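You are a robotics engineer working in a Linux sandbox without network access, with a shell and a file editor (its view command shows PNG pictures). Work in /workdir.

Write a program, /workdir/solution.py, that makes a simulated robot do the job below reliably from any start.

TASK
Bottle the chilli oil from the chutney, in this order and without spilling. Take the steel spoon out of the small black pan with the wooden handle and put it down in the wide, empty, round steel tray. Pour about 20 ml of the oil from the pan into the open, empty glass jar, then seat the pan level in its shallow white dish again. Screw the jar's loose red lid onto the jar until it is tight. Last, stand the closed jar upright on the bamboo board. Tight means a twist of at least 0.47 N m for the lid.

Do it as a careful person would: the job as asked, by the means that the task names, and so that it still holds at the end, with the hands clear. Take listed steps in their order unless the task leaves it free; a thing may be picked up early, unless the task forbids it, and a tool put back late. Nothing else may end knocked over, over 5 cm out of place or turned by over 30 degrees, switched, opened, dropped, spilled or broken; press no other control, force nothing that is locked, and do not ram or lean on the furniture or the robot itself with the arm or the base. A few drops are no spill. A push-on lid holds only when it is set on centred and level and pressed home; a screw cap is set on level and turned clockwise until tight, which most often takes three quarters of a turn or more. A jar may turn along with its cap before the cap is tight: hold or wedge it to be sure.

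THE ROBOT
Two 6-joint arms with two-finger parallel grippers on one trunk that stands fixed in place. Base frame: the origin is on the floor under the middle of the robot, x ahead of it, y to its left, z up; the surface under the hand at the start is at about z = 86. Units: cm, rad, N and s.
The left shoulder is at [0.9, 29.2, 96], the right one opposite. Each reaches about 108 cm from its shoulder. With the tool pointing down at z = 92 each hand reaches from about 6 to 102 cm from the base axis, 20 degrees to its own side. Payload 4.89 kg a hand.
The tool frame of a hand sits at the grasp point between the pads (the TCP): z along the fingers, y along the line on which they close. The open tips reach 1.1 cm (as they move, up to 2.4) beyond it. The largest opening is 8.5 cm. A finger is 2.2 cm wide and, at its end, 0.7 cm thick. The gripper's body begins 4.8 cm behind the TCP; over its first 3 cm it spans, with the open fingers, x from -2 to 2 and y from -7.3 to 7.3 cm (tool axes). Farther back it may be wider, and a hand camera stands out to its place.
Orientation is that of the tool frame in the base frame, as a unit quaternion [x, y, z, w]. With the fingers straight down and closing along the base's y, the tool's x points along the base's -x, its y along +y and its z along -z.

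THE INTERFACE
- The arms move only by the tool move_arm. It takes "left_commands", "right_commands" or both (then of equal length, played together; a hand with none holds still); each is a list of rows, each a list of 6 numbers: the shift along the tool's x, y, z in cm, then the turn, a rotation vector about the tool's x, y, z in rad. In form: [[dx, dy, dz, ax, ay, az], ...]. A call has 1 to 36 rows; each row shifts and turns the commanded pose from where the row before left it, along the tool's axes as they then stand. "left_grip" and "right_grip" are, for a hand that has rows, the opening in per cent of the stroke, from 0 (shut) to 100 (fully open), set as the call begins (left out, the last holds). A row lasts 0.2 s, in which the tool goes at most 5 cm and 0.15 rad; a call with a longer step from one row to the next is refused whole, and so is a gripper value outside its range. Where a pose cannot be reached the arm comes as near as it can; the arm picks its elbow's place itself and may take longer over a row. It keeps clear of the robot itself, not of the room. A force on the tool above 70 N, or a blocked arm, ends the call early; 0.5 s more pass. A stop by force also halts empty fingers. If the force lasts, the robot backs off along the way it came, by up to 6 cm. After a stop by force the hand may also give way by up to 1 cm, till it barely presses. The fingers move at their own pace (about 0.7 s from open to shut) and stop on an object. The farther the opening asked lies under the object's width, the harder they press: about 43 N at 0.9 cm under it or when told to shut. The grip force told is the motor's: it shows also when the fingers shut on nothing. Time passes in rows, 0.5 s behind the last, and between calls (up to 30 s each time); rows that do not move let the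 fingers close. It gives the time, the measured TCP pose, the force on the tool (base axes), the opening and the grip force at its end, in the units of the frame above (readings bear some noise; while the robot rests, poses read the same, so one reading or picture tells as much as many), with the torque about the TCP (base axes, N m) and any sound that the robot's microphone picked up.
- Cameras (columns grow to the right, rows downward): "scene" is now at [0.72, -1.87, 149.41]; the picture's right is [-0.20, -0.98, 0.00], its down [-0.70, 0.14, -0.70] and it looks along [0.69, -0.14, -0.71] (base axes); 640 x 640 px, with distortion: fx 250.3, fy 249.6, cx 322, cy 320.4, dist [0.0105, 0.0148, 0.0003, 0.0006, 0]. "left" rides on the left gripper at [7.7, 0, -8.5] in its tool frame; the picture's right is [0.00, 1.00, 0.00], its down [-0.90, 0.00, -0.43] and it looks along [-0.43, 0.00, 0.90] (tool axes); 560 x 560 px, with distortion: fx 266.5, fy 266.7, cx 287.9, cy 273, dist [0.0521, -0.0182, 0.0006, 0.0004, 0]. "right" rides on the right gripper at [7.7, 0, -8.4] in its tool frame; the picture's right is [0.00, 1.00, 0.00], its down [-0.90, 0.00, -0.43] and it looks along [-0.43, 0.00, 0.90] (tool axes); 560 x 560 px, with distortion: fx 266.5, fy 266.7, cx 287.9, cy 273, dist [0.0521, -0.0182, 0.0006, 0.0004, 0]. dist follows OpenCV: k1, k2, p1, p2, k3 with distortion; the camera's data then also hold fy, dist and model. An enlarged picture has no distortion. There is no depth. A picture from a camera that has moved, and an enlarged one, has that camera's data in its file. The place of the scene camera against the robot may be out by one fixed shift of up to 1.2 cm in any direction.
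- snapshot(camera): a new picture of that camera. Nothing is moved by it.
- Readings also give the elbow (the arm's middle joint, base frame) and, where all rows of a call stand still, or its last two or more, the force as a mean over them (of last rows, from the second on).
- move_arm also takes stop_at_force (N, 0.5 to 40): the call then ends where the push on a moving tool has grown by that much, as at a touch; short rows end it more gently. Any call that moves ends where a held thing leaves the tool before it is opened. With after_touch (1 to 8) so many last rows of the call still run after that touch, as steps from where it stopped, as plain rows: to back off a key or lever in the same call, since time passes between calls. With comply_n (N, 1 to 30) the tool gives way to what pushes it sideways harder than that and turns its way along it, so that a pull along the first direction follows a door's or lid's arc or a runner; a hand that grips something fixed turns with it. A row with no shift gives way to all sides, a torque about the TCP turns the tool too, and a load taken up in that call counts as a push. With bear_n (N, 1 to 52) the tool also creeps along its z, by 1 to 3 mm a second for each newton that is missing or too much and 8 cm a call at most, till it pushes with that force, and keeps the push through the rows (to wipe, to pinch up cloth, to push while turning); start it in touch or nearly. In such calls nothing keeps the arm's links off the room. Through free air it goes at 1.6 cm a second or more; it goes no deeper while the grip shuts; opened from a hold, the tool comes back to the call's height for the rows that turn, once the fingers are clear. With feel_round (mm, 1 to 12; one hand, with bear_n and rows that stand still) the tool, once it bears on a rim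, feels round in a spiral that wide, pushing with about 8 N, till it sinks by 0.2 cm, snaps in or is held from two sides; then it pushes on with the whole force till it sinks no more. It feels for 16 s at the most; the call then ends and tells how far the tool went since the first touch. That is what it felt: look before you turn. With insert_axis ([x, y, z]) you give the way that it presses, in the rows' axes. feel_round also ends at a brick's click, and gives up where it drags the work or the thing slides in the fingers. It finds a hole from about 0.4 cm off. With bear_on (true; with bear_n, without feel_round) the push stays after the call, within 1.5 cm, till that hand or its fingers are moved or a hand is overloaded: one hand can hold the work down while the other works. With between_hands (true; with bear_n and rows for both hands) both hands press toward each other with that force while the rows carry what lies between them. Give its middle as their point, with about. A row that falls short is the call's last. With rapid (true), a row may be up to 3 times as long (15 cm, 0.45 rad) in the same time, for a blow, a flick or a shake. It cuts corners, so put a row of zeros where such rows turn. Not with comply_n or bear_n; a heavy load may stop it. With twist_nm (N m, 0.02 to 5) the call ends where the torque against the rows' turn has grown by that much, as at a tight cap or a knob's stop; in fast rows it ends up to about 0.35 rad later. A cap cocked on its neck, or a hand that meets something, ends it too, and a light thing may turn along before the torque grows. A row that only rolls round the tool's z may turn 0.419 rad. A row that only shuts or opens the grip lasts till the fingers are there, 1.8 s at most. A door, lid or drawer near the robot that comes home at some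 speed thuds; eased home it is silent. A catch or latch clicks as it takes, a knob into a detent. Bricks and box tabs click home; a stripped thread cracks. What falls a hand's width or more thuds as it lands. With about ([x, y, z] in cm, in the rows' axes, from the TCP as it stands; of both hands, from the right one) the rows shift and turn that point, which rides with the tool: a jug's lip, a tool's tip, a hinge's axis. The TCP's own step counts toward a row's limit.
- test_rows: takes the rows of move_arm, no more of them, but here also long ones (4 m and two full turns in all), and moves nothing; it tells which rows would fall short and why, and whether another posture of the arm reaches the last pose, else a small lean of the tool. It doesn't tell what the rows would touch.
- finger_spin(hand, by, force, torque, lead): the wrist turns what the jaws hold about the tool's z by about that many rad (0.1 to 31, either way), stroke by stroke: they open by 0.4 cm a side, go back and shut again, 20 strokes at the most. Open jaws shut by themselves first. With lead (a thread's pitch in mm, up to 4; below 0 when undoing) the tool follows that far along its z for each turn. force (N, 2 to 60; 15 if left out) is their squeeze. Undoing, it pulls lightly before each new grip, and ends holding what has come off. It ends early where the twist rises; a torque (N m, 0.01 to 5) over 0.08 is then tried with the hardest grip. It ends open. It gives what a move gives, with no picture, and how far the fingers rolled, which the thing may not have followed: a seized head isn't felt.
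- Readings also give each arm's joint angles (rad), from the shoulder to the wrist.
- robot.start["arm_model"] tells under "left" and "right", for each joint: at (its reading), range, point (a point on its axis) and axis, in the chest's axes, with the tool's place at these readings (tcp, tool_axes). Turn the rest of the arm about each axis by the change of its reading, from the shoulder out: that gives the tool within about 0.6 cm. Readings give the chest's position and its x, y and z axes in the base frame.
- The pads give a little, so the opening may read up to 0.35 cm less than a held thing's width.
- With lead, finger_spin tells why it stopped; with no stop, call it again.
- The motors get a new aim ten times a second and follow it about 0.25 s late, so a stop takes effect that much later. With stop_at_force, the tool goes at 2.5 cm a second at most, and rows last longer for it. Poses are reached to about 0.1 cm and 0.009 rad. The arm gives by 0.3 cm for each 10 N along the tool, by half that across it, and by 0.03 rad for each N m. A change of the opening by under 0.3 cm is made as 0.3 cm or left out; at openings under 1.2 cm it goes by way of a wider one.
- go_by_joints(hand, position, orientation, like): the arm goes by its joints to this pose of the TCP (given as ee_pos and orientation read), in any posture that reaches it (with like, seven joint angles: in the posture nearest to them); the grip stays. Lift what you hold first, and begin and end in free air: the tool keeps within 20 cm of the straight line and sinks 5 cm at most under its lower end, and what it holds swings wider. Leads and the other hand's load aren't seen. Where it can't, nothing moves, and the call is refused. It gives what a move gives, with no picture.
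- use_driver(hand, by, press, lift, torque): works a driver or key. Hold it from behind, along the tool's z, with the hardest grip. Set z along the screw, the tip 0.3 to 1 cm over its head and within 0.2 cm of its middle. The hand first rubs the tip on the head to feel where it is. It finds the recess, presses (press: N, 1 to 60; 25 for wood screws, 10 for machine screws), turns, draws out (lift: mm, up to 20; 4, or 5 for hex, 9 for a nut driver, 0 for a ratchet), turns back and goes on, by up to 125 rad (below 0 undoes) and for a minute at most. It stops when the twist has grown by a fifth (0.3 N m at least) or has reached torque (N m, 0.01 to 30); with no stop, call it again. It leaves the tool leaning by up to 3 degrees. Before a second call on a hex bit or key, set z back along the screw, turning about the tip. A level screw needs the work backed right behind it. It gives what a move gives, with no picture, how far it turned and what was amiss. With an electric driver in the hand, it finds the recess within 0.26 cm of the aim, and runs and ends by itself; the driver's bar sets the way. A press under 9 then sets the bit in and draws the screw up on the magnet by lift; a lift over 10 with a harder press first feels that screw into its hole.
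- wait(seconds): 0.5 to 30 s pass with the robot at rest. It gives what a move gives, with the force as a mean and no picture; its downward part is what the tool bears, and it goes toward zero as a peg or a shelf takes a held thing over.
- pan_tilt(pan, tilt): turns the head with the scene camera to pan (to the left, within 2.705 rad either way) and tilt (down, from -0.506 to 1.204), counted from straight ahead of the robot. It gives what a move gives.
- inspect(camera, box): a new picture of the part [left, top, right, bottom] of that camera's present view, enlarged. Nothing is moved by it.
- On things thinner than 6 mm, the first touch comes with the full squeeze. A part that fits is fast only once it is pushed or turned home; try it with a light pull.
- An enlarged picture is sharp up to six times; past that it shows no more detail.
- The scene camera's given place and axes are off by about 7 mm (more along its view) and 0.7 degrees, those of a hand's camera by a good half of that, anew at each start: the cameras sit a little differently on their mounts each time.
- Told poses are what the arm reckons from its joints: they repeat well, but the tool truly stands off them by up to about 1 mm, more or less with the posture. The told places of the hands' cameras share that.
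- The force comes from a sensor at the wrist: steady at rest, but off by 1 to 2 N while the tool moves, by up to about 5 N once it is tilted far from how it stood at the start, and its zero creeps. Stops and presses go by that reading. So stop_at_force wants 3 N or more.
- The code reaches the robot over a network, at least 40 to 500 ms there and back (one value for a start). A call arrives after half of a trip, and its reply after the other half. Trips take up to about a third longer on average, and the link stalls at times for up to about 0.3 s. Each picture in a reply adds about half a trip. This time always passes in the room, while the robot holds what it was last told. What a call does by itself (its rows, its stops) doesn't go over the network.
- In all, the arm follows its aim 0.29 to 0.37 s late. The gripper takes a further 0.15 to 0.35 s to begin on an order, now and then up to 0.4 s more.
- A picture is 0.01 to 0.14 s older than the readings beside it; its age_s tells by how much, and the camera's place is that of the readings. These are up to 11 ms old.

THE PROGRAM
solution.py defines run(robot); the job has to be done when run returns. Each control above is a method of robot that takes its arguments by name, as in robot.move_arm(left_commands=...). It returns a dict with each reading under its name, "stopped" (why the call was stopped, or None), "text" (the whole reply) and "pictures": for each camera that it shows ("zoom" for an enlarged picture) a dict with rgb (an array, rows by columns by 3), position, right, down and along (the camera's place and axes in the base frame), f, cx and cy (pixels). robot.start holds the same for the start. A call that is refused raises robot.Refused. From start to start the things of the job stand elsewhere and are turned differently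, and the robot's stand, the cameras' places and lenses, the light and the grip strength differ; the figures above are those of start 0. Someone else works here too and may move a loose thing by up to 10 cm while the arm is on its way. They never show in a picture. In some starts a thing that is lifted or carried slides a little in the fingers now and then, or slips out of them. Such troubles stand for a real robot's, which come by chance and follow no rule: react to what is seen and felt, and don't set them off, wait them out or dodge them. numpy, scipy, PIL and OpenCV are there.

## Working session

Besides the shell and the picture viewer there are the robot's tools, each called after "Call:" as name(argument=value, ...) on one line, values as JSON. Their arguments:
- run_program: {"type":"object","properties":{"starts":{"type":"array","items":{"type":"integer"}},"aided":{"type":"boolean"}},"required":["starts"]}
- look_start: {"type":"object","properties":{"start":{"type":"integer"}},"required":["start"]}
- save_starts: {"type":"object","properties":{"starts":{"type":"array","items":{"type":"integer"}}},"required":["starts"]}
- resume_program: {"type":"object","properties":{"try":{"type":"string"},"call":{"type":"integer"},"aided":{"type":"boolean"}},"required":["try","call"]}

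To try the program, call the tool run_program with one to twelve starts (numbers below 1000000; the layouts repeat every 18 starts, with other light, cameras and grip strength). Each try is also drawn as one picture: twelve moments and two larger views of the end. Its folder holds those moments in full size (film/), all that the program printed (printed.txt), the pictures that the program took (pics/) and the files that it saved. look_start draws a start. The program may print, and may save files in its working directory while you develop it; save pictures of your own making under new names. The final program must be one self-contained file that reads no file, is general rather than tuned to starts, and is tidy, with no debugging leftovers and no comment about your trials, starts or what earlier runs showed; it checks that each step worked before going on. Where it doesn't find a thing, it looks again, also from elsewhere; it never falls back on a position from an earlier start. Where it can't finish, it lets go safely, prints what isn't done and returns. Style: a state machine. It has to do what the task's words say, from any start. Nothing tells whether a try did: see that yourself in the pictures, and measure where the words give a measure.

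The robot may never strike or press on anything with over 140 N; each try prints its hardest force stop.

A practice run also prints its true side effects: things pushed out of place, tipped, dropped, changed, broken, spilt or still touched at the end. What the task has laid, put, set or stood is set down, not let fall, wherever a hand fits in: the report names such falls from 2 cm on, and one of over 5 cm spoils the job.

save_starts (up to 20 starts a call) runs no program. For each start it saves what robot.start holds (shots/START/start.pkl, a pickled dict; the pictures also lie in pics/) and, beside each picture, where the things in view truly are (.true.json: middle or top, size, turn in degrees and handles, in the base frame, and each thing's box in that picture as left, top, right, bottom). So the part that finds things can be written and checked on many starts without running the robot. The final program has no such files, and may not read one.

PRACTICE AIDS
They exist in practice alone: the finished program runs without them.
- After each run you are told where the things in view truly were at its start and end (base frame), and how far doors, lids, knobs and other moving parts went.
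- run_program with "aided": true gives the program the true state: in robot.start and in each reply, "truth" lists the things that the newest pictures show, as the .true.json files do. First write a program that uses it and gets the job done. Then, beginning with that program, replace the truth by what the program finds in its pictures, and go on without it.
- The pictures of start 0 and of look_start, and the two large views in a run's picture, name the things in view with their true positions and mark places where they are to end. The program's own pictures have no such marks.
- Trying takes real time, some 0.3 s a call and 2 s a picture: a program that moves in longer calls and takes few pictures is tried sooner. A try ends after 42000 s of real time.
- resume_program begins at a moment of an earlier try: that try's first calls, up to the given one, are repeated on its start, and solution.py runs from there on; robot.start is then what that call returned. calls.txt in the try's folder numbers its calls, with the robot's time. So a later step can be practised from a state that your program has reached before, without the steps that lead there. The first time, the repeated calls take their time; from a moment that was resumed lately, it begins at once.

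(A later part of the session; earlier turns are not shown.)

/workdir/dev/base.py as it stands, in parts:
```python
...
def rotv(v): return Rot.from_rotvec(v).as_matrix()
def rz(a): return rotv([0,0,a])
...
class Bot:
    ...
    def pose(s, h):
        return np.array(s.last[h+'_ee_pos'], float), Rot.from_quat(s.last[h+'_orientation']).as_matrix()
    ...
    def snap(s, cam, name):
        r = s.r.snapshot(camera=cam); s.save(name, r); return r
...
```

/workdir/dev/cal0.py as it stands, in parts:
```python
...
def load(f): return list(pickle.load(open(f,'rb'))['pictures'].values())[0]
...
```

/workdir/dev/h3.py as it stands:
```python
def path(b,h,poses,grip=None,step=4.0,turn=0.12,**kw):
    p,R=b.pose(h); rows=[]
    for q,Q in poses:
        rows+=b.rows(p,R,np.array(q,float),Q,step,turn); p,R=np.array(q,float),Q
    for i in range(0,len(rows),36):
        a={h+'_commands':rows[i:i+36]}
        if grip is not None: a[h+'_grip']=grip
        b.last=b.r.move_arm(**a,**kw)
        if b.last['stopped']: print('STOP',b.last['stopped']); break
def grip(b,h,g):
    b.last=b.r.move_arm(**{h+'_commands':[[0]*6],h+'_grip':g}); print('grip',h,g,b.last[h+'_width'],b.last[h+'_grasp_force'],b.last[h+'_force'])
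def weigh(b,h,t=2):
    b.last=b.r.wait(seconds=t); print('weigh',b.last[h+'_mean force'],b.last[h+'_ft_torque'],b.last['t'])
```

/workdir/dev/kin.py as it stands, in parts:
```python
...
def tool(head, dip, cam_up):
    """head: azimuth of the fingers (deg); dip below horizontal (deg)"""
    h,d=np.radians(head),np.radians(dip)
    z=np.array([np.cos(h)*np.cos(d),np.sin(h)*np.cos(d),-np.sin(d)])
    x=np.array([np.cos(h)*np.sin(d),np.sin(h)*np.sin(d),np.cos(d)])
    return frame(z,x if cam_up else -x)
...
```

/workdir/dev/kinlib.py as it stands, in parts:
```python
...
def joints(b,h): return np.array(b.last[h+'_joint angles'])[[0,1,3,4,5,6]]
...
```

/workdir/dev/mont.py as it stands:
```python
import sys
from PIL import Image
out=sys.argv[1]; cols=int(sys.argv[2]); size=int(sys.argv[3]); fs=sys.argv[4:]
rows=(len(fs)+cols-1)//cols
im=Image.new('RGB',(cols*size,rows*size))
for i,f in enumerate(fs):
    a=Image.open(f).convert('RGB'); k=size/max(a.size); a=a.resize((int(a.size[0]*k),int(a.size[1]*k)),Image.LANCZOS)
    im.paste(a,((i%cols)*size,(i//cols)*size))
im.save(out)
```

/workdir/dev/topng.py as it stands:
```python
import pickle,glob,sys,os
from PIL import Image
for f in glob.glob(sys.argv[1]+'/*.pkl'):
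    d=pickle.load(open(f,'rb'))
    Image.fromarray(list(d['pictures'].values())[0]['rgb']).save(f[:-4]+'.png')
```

View /tmp/a.png

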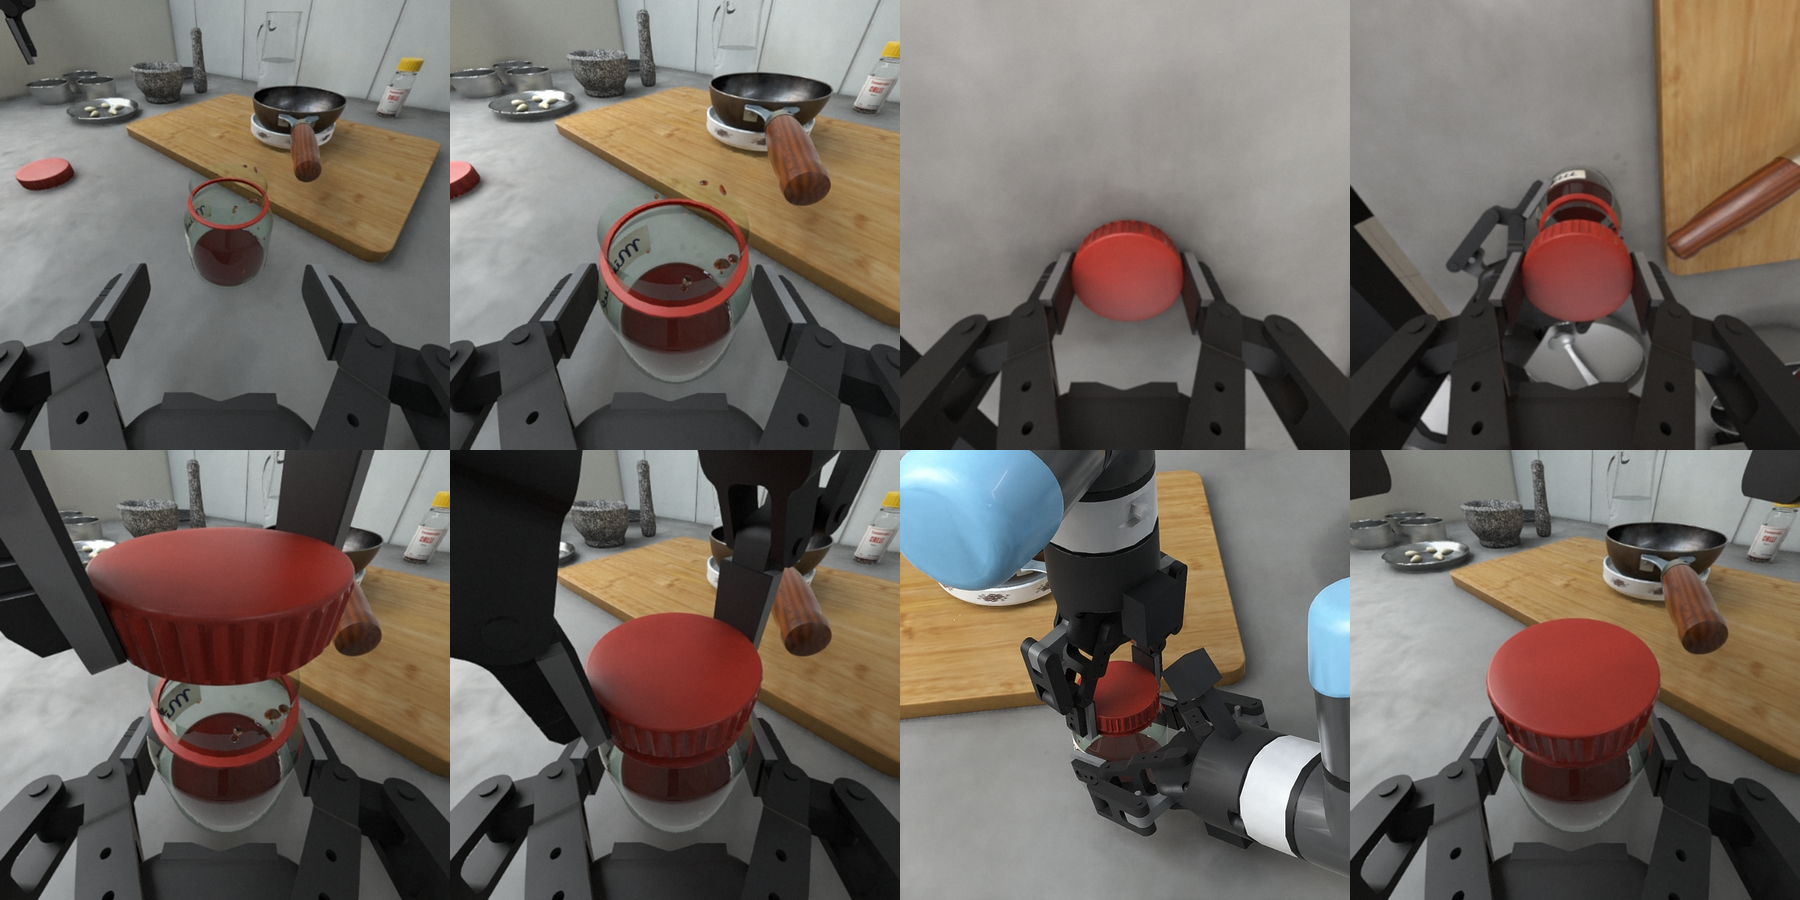

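```bash
cd /workdir/dev; sed -n 1,14p ../runs/008_start0/calls.txt | tail -14; grep -n "" ../runs/008_start0/calls.txt | sed -n 92,104p; cat > e8.py <<'EOF'
def run(robot):
    b = Bot(robot); b.last=robot.wait(seconds=0.5)
    path(b,'left',[([45,35,115],b.pose('left')[1])])
    p,R=b.pose('right'); P=np.array([52,-2,102.])
    path(b,'right',[(p+[0,0,12],R),(P,R)],step=2)
    for i in range(3): weigh(b,'right',4)
    Q=rotv(-np.radians(150)*rz(np.radians(38))[:,0])
    path(b,'right',[(P,rotv(-np.radians(a)*R[:,2])@R) for a in (60,120,150)]); weigh(b,'right',25); print(np.degrees(joints(b,'right')).round())
    b.snap('right','d')
    path(b,'right',[(P,rotv(-np.radians(a)*R[:,2])@R) for a in (120,60,0)])
    for i in range(3): weigh(b,'right',4)
    b.snap('right','e')
EOF
cat base.py kinlib.py h3.py fit0.py e8.py > ../solution.py
```

```text
1 2.0 s move_arm
2 5.6 s move_arm
3 7.5 s move_arm
4 7.7 s snapshot
5 9.5 s move_arm
6 11.1 s move_arm
7 11.3 s snapshot
8 13.5 s move_arm
9 13.7 s snapshot
10 16.6 s wait
11 19.6 s move_arm
12 21.3 s move_arm
13 21.5 s snapshot
14 24.7 s move_arm
92:92 138.3 s move_arm
93:93 139.5 s wait
94:94 144.3 s move_arm
95:95 144.6 s snapshot
96:96 147.9 s move_arm
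97:97 148.2 s snapshot
98:98 152.1 s move_arm
99:99 152.6 s snapshot
100:100 154.9 s move_arm
101:101 157.6 s move_arm
102:102 159.6 s move_arm
103:103 159.8 s snapshot
104:104 163.0 s move_arm
```

Call:
resume_program(try="008_start0", call=100)

```text
start 0: the program ran to its end; ended at 227 s after 14 calls; force stops 0; side effects: spilled 24 ml or g; chutney jar is still touched; something was spilt; picture: runs/009_start0/film.png
truly, at the start (base frame, cm): steel spoon middle [82.7, -5.1, 93.0], turned -84.0 degrees; spice tin lid middle [49.8, -32.7, 86.8], turned -68.0 degrees; tempering pan middle [76.2, -1.9, 91.7], turned -90.0 degrees; chutney jar middle [56.8, -6.7, 90.4], turned -156.0 degrees; dish top [82.4, 0.3, 88.6], turned -90.0 degrees; bamboo board middle [81.3, 3.5, 86.9], turned -94.0 degrees; lid middle [52.0, 22.0, 86.7], turned -90.0 degrees
truly, at the end (base frame, cm): steel spoon middle [49.5, -32.0, 87.1], turned -85.0 degrees; spice tin lid middle [49.8, -32.7, 86.8], turned -67.0 degrees; tempering pan middle [76.2, -1.8, 91.7], turned -89.0 degrees; chutney jar middle [52.4, -1.7, 102.2], turned -155.0 degrees; dish top [82.4, 0.3, 88.6], turned -90.0 degrees; bamboo board middle [81.3, 3.5, 86.9], turned -94.0 degrees; lid middle [52.0, 22.0, 86.7], turned -90.0 degrees; flowered dish middle [82.4, 0.3, 89.2], turned -90.0 degrees; garlic clove middle [68.2, 39.2, 87.0], turned -142.0 degrees; garlic clove middle [68.8, 42.9, 87.0], turned 126.0 degrees; garlic clove middle [71.4, 37.3, 87.0], turned -90.0 degrees; small steel plate middle [71.0, 40.5, 86.8], turned -90.0 degrees; garlic clove middle [72.5, 43.0, 87.0], turned 94.0 degrees; garlic clove middle [74.0, 39.9, 87.0], turned 2.0 degrees; small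 steel bowl middle [68.0, 58.5, 88.0], turned -90.0 degrees
truly, parts that move: top left counter drawer slides from 0 (shut) to 705 (open) mm: 0 at the start, 0 to 0 on the way, 0 at the end
weigh [-0.27, -0.45, 1.42] [-0.34, 0.33, 0.02] 165.7
weigh [-0.31, -0.44, 1.37] [-0.32, 0.34, 0.04] 170.5
weigh [-0.34, -0.38, 1.36] [-0.34, 0.34, 0.0] 175.2
weigh [-1.06, -0.01, 1.94] [-0.38, 0.38, -0.1] 206.3
[  22.    6.  113.   11.  -75. -155.]
weigh [-0.81, -0.06, 1.46] [-0.34, 0.32, -0.08] 216.8
weigh [-0.83, -0.07, 1.46] [-0.33, 0.31, -0.06] 221.6
weigh [-0.84, -0.1, 1.48] [-0.37, 0.34, -0.09] 226.3
```

```bash
cd /workdir/dev
cat > p1_vision.py <<'EOF'
"""Bottle the chilli oil: spoon into the tray, pour, seat the pan, cap the jar, jar onto the board.

Lengths are in cm and in the base frame, angles in degrees unless said otherwise.
The right hand takes the spoon and the pan and then holds the jar. The left hand watches
the oil's level from the side, screws the lid on and carries the jar to the board.
"""
from collections import namedtuple
from functools import cached_property

import cv2
import numpy as np
from scipy.ndimage import gaussian_filter1d, map_coordinates
from scipy.optimize import least_squares
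from scipy.spatial.transform import Rotation

# ---------------------------------------------------------------- sizes of the things

COUNTER = 86.0
BOARD_TOP = COUNTER + 1.8
TRAY_RADIUS, TRAY_RIM = 9.9, COUNTER + 1.6
DISH_RADIUS, DISH_RIM = 6.6, BOARD_TOP + 2.8
PAN_RADIUS, PAN_RIM = 6.66, BOARD_TOP + 6.05
HANDLE_DROP = 0.35                       # the handle's axis under the pan's rim
LID_RADIUS, LID_HEIGHT = 3.05, 1.5
JAR_RADIUS, JAR_MOUTH = 3.6, COUNTER + 8.8
RING_RADIUS, RING_HEIGHT, RING_TOP = 3.03, 0.12, COUNTER + 7.35   # the red ring under the neck
OIL_RADIUS, OIL_FLOOR = 3.33, COUNTER + 0.45
SPOON_SLOPE = 32.0                       # of its handle as it leans on the pan's rim

UP = np.array([0.0, 0.0, 1.0])


# ---------------------------------------------------------------- geometry

def unit(v):
    v = np.asarray(v, float)
    return v / np.linalg.norm(v)


def level(azimuth):
    """The level unit vector, or vectors, at this azimuth."""
    a = np.radians(azimuth)
    return np.stack([np.cos(a), np.sin(a), 0 * a], -1)


def azimuth_of(v):
    return np.degrees(np.arctan2(v[1], v[0]))


def wrapped(angle):
    return (angle + 180) % 360 - 180


def tilt_of(normal):
    return np.degrees(np.arccos(np.clip(normal[2], -1, 1)))


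def at_height(point, z):
    return np.array([point[0], point[1], z])


def apart(a, b):
    """The distance of two points as seen from above."""
    return np.hypot(a[0] - b[0], a[1] - b[1])


def turn(axis, angle):
    return Rotation.from_rotvec(unit(axis) * np.radians(angle)).as_matrix()


def axes(z, x):
    """The axes with this z whose x lies nearest to the given one."""
    z = unit(z)
    x = unit(np.asarray(x, float) - z * np.dot(x, z))
    return np.column_stack([x, np.cross(z, x), z])


def upright(normal):
    """The least turn that makes this normal point up."""
    return Rotation.align_vectors([UP], [normal])[0].as_matrix()


# ---------------------------------------------------------------- pictures

class View:
    """A picture with its camera. mount is the camera's shift and turn on its mount, in its own axes."""

    def __init__(self, picture, mount=np.zeros(6)):
        self.picture = picture
        told = np.column_stack([picture["right"], picture["down"], picture["along"]])
        self.place = np.asarray(picture["position"], float) + told @ mount[:3]
        self.axes = told @ Rotation.from_rotvec(mount[3:]).as_matrix()
        self.rgb = picture["rgb"].astype(np.float32)
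        self.size = self.rgb.shape[0]

    @cached_property
    def red(self):
        """High on red things; about zero on grey ones and on bamboo."""
        return self.rgb @ np.float32([1, -1.7, 0.7]) / 128

    @cached_property
    def light(self):
        return np.log(self.rgb.mean(2) + 25)

    @cached_property
    def white(self):
        """High on steel and china; low on bamboo and on the pan."""
        return np.log(self.rgb.min(2) + 25)

    @cached_property
    def yellow(self):
        return (self.rgb[..., 1] - self.rgb[..., 2]) / (self.rgb[..., 1] + self.rgb[..., 2] + 20)

    def project(self, points):
        p = (np.asarray(points, float) - self.place) @ self.axes
        depth = np.maximum(p[..., 2], 1e-3)
        x, y = np.clip(p[..., 0] / depth, -1.6, 1.6), np.clip(p[..., 1] / depth, -1.6, 1.6)
        k1, k2, p1, p2, k3 = self.picture.get("dist", np.zeros(5))
        r2 = x * x + y * y
        gain = 1 + r2 * (k1 + r2 * (k2 + r2 * k3))
        u = x * gain + 2 * p1 * x * y + p2 * (r2 + 2 * x * x)
        v = y * gain + p1 * (r2 + 2 * y * y) + 2 * p2 * x * y
        f = self.picture["f"]
        return np.stack([f * u + self.picture["cx"], self.picture.get("fy", f) * v + self.picture["cy"]], -1)

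    def scale(self, point):
        """Pixels for each cm at this point."""
        return self.picture["f"] / max((point - self.place) @ self.axes[:, 2], 1.0)

    def sees(self, points):
        uv = self.project(points)
        return ((uv > 0) & (uv < self.size - 1)).all(-1)

    def sample(self, image, points, grain):
        """The image's values at these points, smoothed over grain cm."""
        middle = np.reshape(points, (-1, 3)).mean(0)
        smooth = cv2.GaussianBlur(image, (0, 0), float(np.clip(grain * self.scale(middle), 0.5, 6)))
        uv = self.project(points)
        return map_coordinates(smooth, [uv[..., 1], uv[..., 0]], order=1, mode="nearest")


class Plan:
    """A square of a picture as seen from above, for things at the height of its middle."""

    STEP = 0.25
    BEARINGS = np.arange(0, 360, 11.25)

    def __init__(self, view, middle, half):
        self.view, self.middle, self.half = view, middle, half
        ticks = np.arange(-half, half + 1e-6, self.STEP)
        self.points = middle + np.stack(np.meshgrid(ticks, ticks, [0.0], indexing="ij"), -1)[:, :, 0]
        self.seen = view.sees(self.points)

    def of(self, image, grain=0.1):
        return self.view.sample(image, self.points, grain).astype(np.float32)

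    def around(self, values, radius):
        """For each bearing, the map of the values that lie that far off in that direction."""
        flags = cv2.INTER_LINEAR | cv2.WARP_INVERSE_MAP
        return np.array([cv2.warpAffine(values, np.float32([[1, 0, dy], [0, 1, dx]]), values.shape,
                                        flags=flags, borderMode=cv2.BORDER_REPLICATE)
                         for dx, dy, _ in level(self.BEARINGS) * radius / self.STEP])

    def best(self, score, reach, least):
        """The point with the highest score within reach of the middle, if it scores enough."""
        within = np.abs(self.points - self.middle).max(-1) <= reach
        score = np.where(self.seen & within, score, -np.inf)
        spot = np.unravel_index(score.argmax(), score.shape)
        self.top = score[spot]
        return self.points[spot] if score[spot] >= least else None


def mostly(stack, share=0.7):
    """The value that this share of the bearings reaches."""
    k = int((1 - share) * len(stack))
    return np.partition(stack, k, axis=0)[k]


def find_lid(view, near, reach):
    """A red disc."""
    plan = Plan(view, near, reach + 5)
    red = plan.of(view.red)
    inside = np.minimum(plan.around(red, 2.5), plan.around(red, 1.0))
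    edge = plan.around(red, 2.7) - plan.around(red, 3.4)
    return plan.best(mostly(inside - plan.around(red, 4.8), 0.8) + 0.3 * edge.mean(0), reach, LEAST["lid"]), plan


def find_jar(view, near, reach):
    """A thin red ring."""
    plan = Plan(view, near, reach + 4)
    red = plan.of(view.red)
    beside = np.maximum(plan.around(red, 2.0), plan.around(red, 3.75))
    return plan.best(mostly(plan.around(red, 2.87) - beside), reach, LEAST["jar"]), plan


def find_pan(view, near, reach):
    """A black bowl with a reddish handle."""
    plan = Plan(view, near, reach + 20)
    light = plan.of(view.light)
    wall = plan.around(light, 6.1)
    dark = mostly(np.median(light[plan.seen]) - wall) + 0.5 * (plan.around(light, 7.2) - wall).mean(0)
    red = cv2.dilate(plan.of(view.red, 0.3), np.ones((9, 9)))
    handle = (np.minimum(plan.around(red, 14.5), plan.around(red, 18.5)) - np.median(red[plan.seen])).max(0)
    return plan.best(dark - 8 * np.maximum(0.2 - handle, 0), reach, LEAST["pan"]), plan


def find_tray(view, near, reach):
    """A wide round rim with no colour inside."""
    plan = Plan(view, near, reach + 11)
    light = plan.of(view.light)
    rings = np.array([plan.around(light, TRAY_RADIUS + d) for d in (-0.5, -0.25, 0.0, 0.25, 0.5)])
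    rim = np.minimum(np.ptp(rings, axis=0), 0.4)
    colour = plan.of(view.yellow)
    colour = np.abs(colour - np.median(colour[plan.seen])) + np.abs(plan.of(view.red) - np.median(view.red))
    filled = cv2.blur(colour, (45, 45))
    return plan.best(mostly(rim) + rim.mean(0) - 4 * filled, reach, LEAST["tray"]), plan


LEAST = dict(lid=-9, jar=-9, pan=-9, tray=-9)
EOF
cat > t1.py <<'EOF'
exec(open('/workdir/dev/p1_vision.py').read())
import pickle,json,time
np.set_printoptions(precision=1,suppress=True)
for s in range(18):
    d=pickle.load(open(f'/workdir/shots/{s}/start.pkl','rb'))
    T={t['name']:np.array(t.get('centre',t.get('top'))) for t in json.load(open(f'/workdir/shots/{s}/pics/000_scene.true.json'))['things']}
    v=View(d['pictures']['scene']); out=[];t=time.time()
    for f,n,z in [(find_lid,'lid',87.5),(find_jar,'chutney jar',93.3),(find_pan,'dish',93.8),(find_tray,'spice tin lid',87.6)]:
        p,pl=f(v,np.array([55,0,z]),50); out.append(f'{n[:4]} {(p-T[n])[:2]} {pl.top:.2f}')
    print(s,' | '.join(out),round(time.time()-t,1))
EOF
python3 t1.py
```

```text
0 lid [-0.2  0.5] 0.98 | chut [0.2 1. ] 0.10 | dish [0.1 0.7] 1.06 | spic [0.7 1.5] 0.33 1.5
1 lid [0.5 1. ] 0.92 | chut [0.5 0.7] 0.18 | dish [0.6 0.3] 1.11 | spic [0.3 1.1] 0.46 1.4
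2 lid [2.5 2. ] 0.99 | chut [2.9 0.6] 0.10 | dish [4.8 0.7] 0.98 | spic [2.1 0.8] 0.31 1.1
3 lid [-0.2  0.8] 0.98 | chut [-0.1  0.4] 0.18 | dish [0.1 0.1] 1.14 | spic [0. 1.] 0.38 1.4
4 lid [0.  1.5] 1.00 | chut [-0.   1.2] 0.27 | dish [0.6 0.7] 1.12 | spic [-0.5  0.5] 0.42 1.1
5 lid [0.  0.8] 1.18 | chut [0.  0.6] 0.32 | dish [0.8 0.5] 1.42 | spic [0.2 0.5] 0.36 1.2
6 lid [1.  0.8] 0.84 | chut [1.2 0.5] 0.09 | dish [ 2.1 -0. ] 0.90 | spic [0.6 0.4] 0.33 1.3
7 lid [ 0.2 -0.2] 1.00 | chut [ 0.1 -0.5] 0.19 | dish [ 1.8 -1.1] 1.13 | spic [ 0.  -1.1] 0.29 1.1
8 lid [0.  0.8] 0.98 | chut [0.5 0.1] 0.16 | dish [1.6 0.1] 1.31 | spic [ 0.3 -0.4] 0.43 1.3
9 lid [-0.2  0.8] 1.01 | chut [-0.2  0.6] 0.24 | dish [1.1 0.6] 1.23 | spic [0.8 0.4] 0.40 1.1
10 lid [1.  0.2] 0.92 | chut [1.1 0.1] 0.12 | dish [ 2.1 -0.4] 1.16 | spic [ 1.4 -0.2] 0.47 1.4
11 lid [0.5 0. ] 0.92 | chut [0.7 0.2] 0.17 | dish [ 0.6 -0.6] 0.95 | spic [0.8 0. ] 0.39 1.1
12 lid [ 0.5 -0.2] 0.92 | chut [ 0.4 -0.2] 0.21 | dish [ 1.1 -0.5] 1.19 | spic [ 0.5 -0.6] 0.41 1.3
13 lid [-1.2  1. ] 1.15 | chut [-1.1  0.8] 0.18 | dish [-0.7  0.6] 1.17 | spic [-0.9  0.8] 0.46 1.3
14 lid [3.2 2.2] 1.07 | chut [3.2 1.8] 0.18 | dish [5.1 1.6] 1.11 | spic [3.2 1.3] 0.40 1.1
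15 lid [-1.  -0.5] 1.03 | chut [-0.7 -0.2] 0.25 | dish [-0.9 -0.9] 1.20 | spic [-0.2 -0.5] 0.34 1.3
16 lid [1.5 0. ] 0.95 | chut [1.4 0. ] 0.20 | dish [ 2.1 -0.5] 1.26 | spic [ 1.5 -0.2] 0.41 1.1
17 lid [ 1.2 -0.5] 1.11 | chut [ 1. -1.] 0.18 | dish [ 2.6 -1.1] 1.15 | spic [ 0.8 -0.6] 0.29 1.2
```

```bash
cd /workdir; ls; ls dev runs; cat dev/p1_vision.py
```

```text
dev
pics
runs
shots
solution.py
start0
dev:
base.py
cal0.py
e1.py
e2.py
e3.py
e4.py
e5.py
e6.py
e7.py
e8.py
fit0.py
h3.py
kin.py
kinlib.py
mont.py
p1_vision.py
t1.py
topng.py

runs:
002_start0
003_start0
004_start0
005_start0
006_start0
007_start0
008_start0
009_start0
"""Bottle the chilli oil: spoon into the tray, pour, seat the pan, cap the jar, jar onto the board.

Lengths are in cm and in the base frame, angles in degrees unless said otherwise.
The right hand takes the spoon and the pan and then holds the jar. The left hand watches
the oil's level from the side, screws the lid on and carries the jar to the board.
"""
from collections import namedtuple
from functools import cached_property

import cv2
import numpy as np
from scipy.ndimage import gaussian_filter1d, map_coordinates
from scipy.optimize import least_squares
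from scipy.spatial.transform import Rotation

# ---------------------------------------------------------------- sizes of the things

COUNTER = 86.0
BOARD_TOP = COUNTER + 1.8
TRAY_RADIUS, TRAY_RIM = 9.9, COUNTER + 1.6
DISH_RADIUS, DISH_RIM = 6.6, BOARD_TOP + 2.8
PAN_RADIUS, PAN_RIM = 6.66, BOARD_TOP + 6.05
HANDLE_DROP = 0.35                       # the handle's axis under the pan's rim
LID_RADIUS, LID_HEIGHT = 3.05, 1.5
JAR_RADIUS, JAR_MOUTH = 3.6, COUNTER + 8.8
RING_RADIUS, RING_HEIGHT, RING_TOP = 3.03, 0.12, COUNTER + 7.35   # the red ring under the neck
OIL_RADIUS, OIL_FLOOR = 3.33, COUNTER + 0.45
SPOON_SLOPE = 32.0                       # of its handle as it leans on the pan's rim

UP = np.array([0.0, 0.0, 1.0])


# ---------------------------------------------------------------- geometry

def unit(v):
    v = np.asarray(v, float)
    return v / np.linalg.norm(v)


def level(azimuth):
    """The level unit vector, or vectors, at this azimuth."""
    a = np.radians(azimuth)
    return np.stack([np.cos(a), np.sin(a), 0 * a], -1)


def azimuth_of(v):
    return np.degrees(np.arctan2(v[1], v[0]))


def wrapped(angle):
    return (angle + 180) % 360 - 180


def tilt_of(normal):
    return np.degrees(np.arccos(np.clip(normal[2], -1, 1)))


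def at_height(point, z):
    return np.array([point[0], point[1], z])


def apart(a, b):
    """The distance of two points as seen from above."""
    return np.hypot(a[0] - b[0], a[1] - b[1])


def turn(axis, angle):
    return Rotation.from_rotvec(unit(axis) * np.radians(angle)).as_matrix()


def axes(z, x):
    """The axes with this z whose x lies nearest to the given one."""
    z = unit(z)
    x = unit(np.asarray(x, float) - z * np.dot(x, z))
    return np.column_stack([x, np.cross(z, x), z])


def upright(normal):
    """The least turn that makes this normal point up."""
    return Rotation.align_vectors([UP], [normal])[0].as_matrix()


# ---------------------------------------------------------------- pictures

class View:
    """A picture with its camera. mount is the camera's shift and turn on its mount, in its own axes."""

    def __init__(self, picture, mount=np.zeros(6)):
        self.picture = picture
        told = np.column_stack([picture["right"], picture["down"], picture["along"]])
        self.place = np.asarray(picture["position"], float) + told @ mount[:3]
        self.axes = told @ Rotation.from_rotvec(mount[3:]).as_matrix()
        self.rgb = picture["rgb"].astype(np.float32)
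        self.size = self.rgb.shape[0]

    @cached_property
    def red(self):
        """High on red things; about zero on grey ones and on bamboo."""
        return self.rgb @ np.float32([1, -1.7, 0.7]) / 128

    @cached_property
    def light(self):
        return np.log(self.rgb.mean(2) + 25)

    @cached_property
    def white(self):
        """High on steel and china; low on bamboo and on the pan."""
        return np.log(self.rgb.min(2) + 25)

    @cached_property
    def yellow(self):
        return (self.rgb[..., 1] - self.rgb[..., 2]) / (self.rgb[..., 1] + self.rgb[..., 2] + 20)

    def project(self, points):
        p = (np.asarray(points, float) - self.place) @ self.axes
        depth = np.maximum(p[..., 2], 1e-3)
        x, y = np.clip(p[..., 0] / depth, -1.6, 1.6), np.clip(p[..., 1] / depth, -1.6, 1.6)
        k1, k2, p1, p2, k3 = self.picture.get("dist", np.zeros(5))
        r2 = x * x + y * y
        gain = 1 + r2 * (k1 + r2 * (k2 + r2 * k3))
        u = x * gain + 2 * p1 * x * y + p2 * (r2 + 2 * x * x)
        v = y * gain + p1 * (r2 + 2 * y * y) + 2 * p2 * x * y
        f = self.picture["f"]
        return np.stack([f * u + self.picture["cx"], self.picture.get("fy", f) * v + self.picture["cy"]], -1)

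    def scale(self, point):
        """Pixels for each cm at this point."""
        return self.picture["f"] / max((point - self.place) @ self.axes[:, 2], 1.0)

    def sees(self, points):
        uv = self.project(points)
        return ((uv > 0) & (uv < self.size - 1)).all(-1)

    def sample(self, image, points, grain):
        """The image's values at these points, smoothed over grain cm."""
        middle = np.reshape(points, (-1, 3)).mean(0)
        smooth = cv2.GaussianBlur(image, (0, 0), float(np.clip(grain * self.scale(middle), 0.5, 6)))
        uv = self.project(points)
        return map_coordinates(smooth, [uv[..., 1], uv[..., 0]], order=1, mode="nearest")


class Plan:
    """A square of a picture as seen from above, for things at the height of its middle."""

    STEP = 0.25
    BEARINGS = np.arange(0, 360, 11.25)

    def __init__(self, view, middle, half):
        self.view, self.middle, self.half = view, middle, half
        ticks = np.arange(-half, half + 1e-6, self.STEP)
        self.points = middle + np.stack(np.meshgrid(ticks, ticks, [0.0], indexing="ij"), -1)[:, :, 0]
        self.seen = view.sees(self.points)

    def of(self, image, grain=0.1):
        return self.view.sample(image, self.points, grain).astype(np.float32)

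    def around(self, values, radius):
        """For each bearing, the map of the values that lie that far off in that direction."""
        flags = cv2.INTER_LINEAR | cv2.WARP_INVERSE_MAP
        return np.array([cv2.warpAffine(values, np.float32([[1, 0, dy], [0, 1, dx]]), values.shape,
                                        flags=flags, borderMode=cv2.BORDER_REPLICATE)
                         for dx, dy, _ in level(self.BEARINGS) * radius / self.STEP])

    def best(self, score, reach, least):
        """The point with the highest score within reach of the middle, if it scores enough."""
        within = np.abs(self.points - self.middle).max(-1) <= reach
        score = np.where(self.seen & within, score, -np.inf)
        spot = np.unravel_index(score.argmax(), score.shape)
        self.top = score[spot]
        return self.points[spot] if score[spot] >= least else None


def mostly(stack, share=0.7):
    """The value that this share of the bearings reaches."""
    k = int((1 - share) * len(stack))
    return np.partition(stack, k, axis=0)[k]


def find_lid(view, near, reach):
    """A red disc."""
    plan = Plan(view, near, reach + 5)
    red = plan.of(view.red)
    inside = np.minimum(plan.around(red, 2.5), plan.around(red, 1.0))
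    edge = plan.around(red, 2.7) - plan.around(red, 3.4)
    return plan.best(mostly(inside - plan.around(red, 4.8), 0.8) + 0.3 * edge.mean(0), reach, LEAST["lid"]), plan


def find_jar(view, near, reach):
    """A thin red ring."""
    plan = Plan(view, near, reach + 4)
    red = plan.of(view.red)
    beside = np.maximum(plan.around(red, 2.0), plan.around(red, 3.75))
    return plan.best(mostly(plan.around(red, 2.87) - beside), reach, LEAST["jar"]), plan


def find_pan(view, near, reach):
    """A black bowl with a reddish handle."""
    plan = Plan(view, near, reach + 20)
    light = plan.of(view.light)
    wall = plan.around(light, 6.1)
    dark = mostly(np.median(light[plan.seen]) - wall) + 0.5 * (plan.around(light, 7.2) - wall).mean(0)
    red = cv2.dilate(plan.of(view.red, 0.3), np.ones((9, 9)))
    handle = (np.minimum(plan.around(red, 14.5), plan.around(red, 18.5)) - np.median(red[plan.seen])).max(0)
    return plan.best(dark - 8 * np.maximum(0.2 - handle, 0), reach, LEAST["pan"]), plan


def find_tray(view, near, reach):
    """A wide round rim with no colour inside."""
    plan = Plan(view, near, reach + 11)
    light = plan.of(view.light)
    rings = np.array([plan.around(light, TRAY_RADIUS + d) for d in (-0.5, -0.25, 0.0, 0.25, 0.5)])
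    rim = np.minimum(np.ptp(rings, axis=0), 0.4)
    colour = plan.of(view.yellow)
    colour = np.abs(colour - np.median(colour[plan.seen])) + np.abs(plan.of(view.red) - np.median(view.red))
    filled = cv2.blur(colour, (45, 45))
    return plan.best(mostly(rim) + rim.mean(0) - 4 * filled, reach, LEAST["tray"]), plan


LEAST = dict(lid=-9, jar=-9, pan=-9, tray=-9)
```

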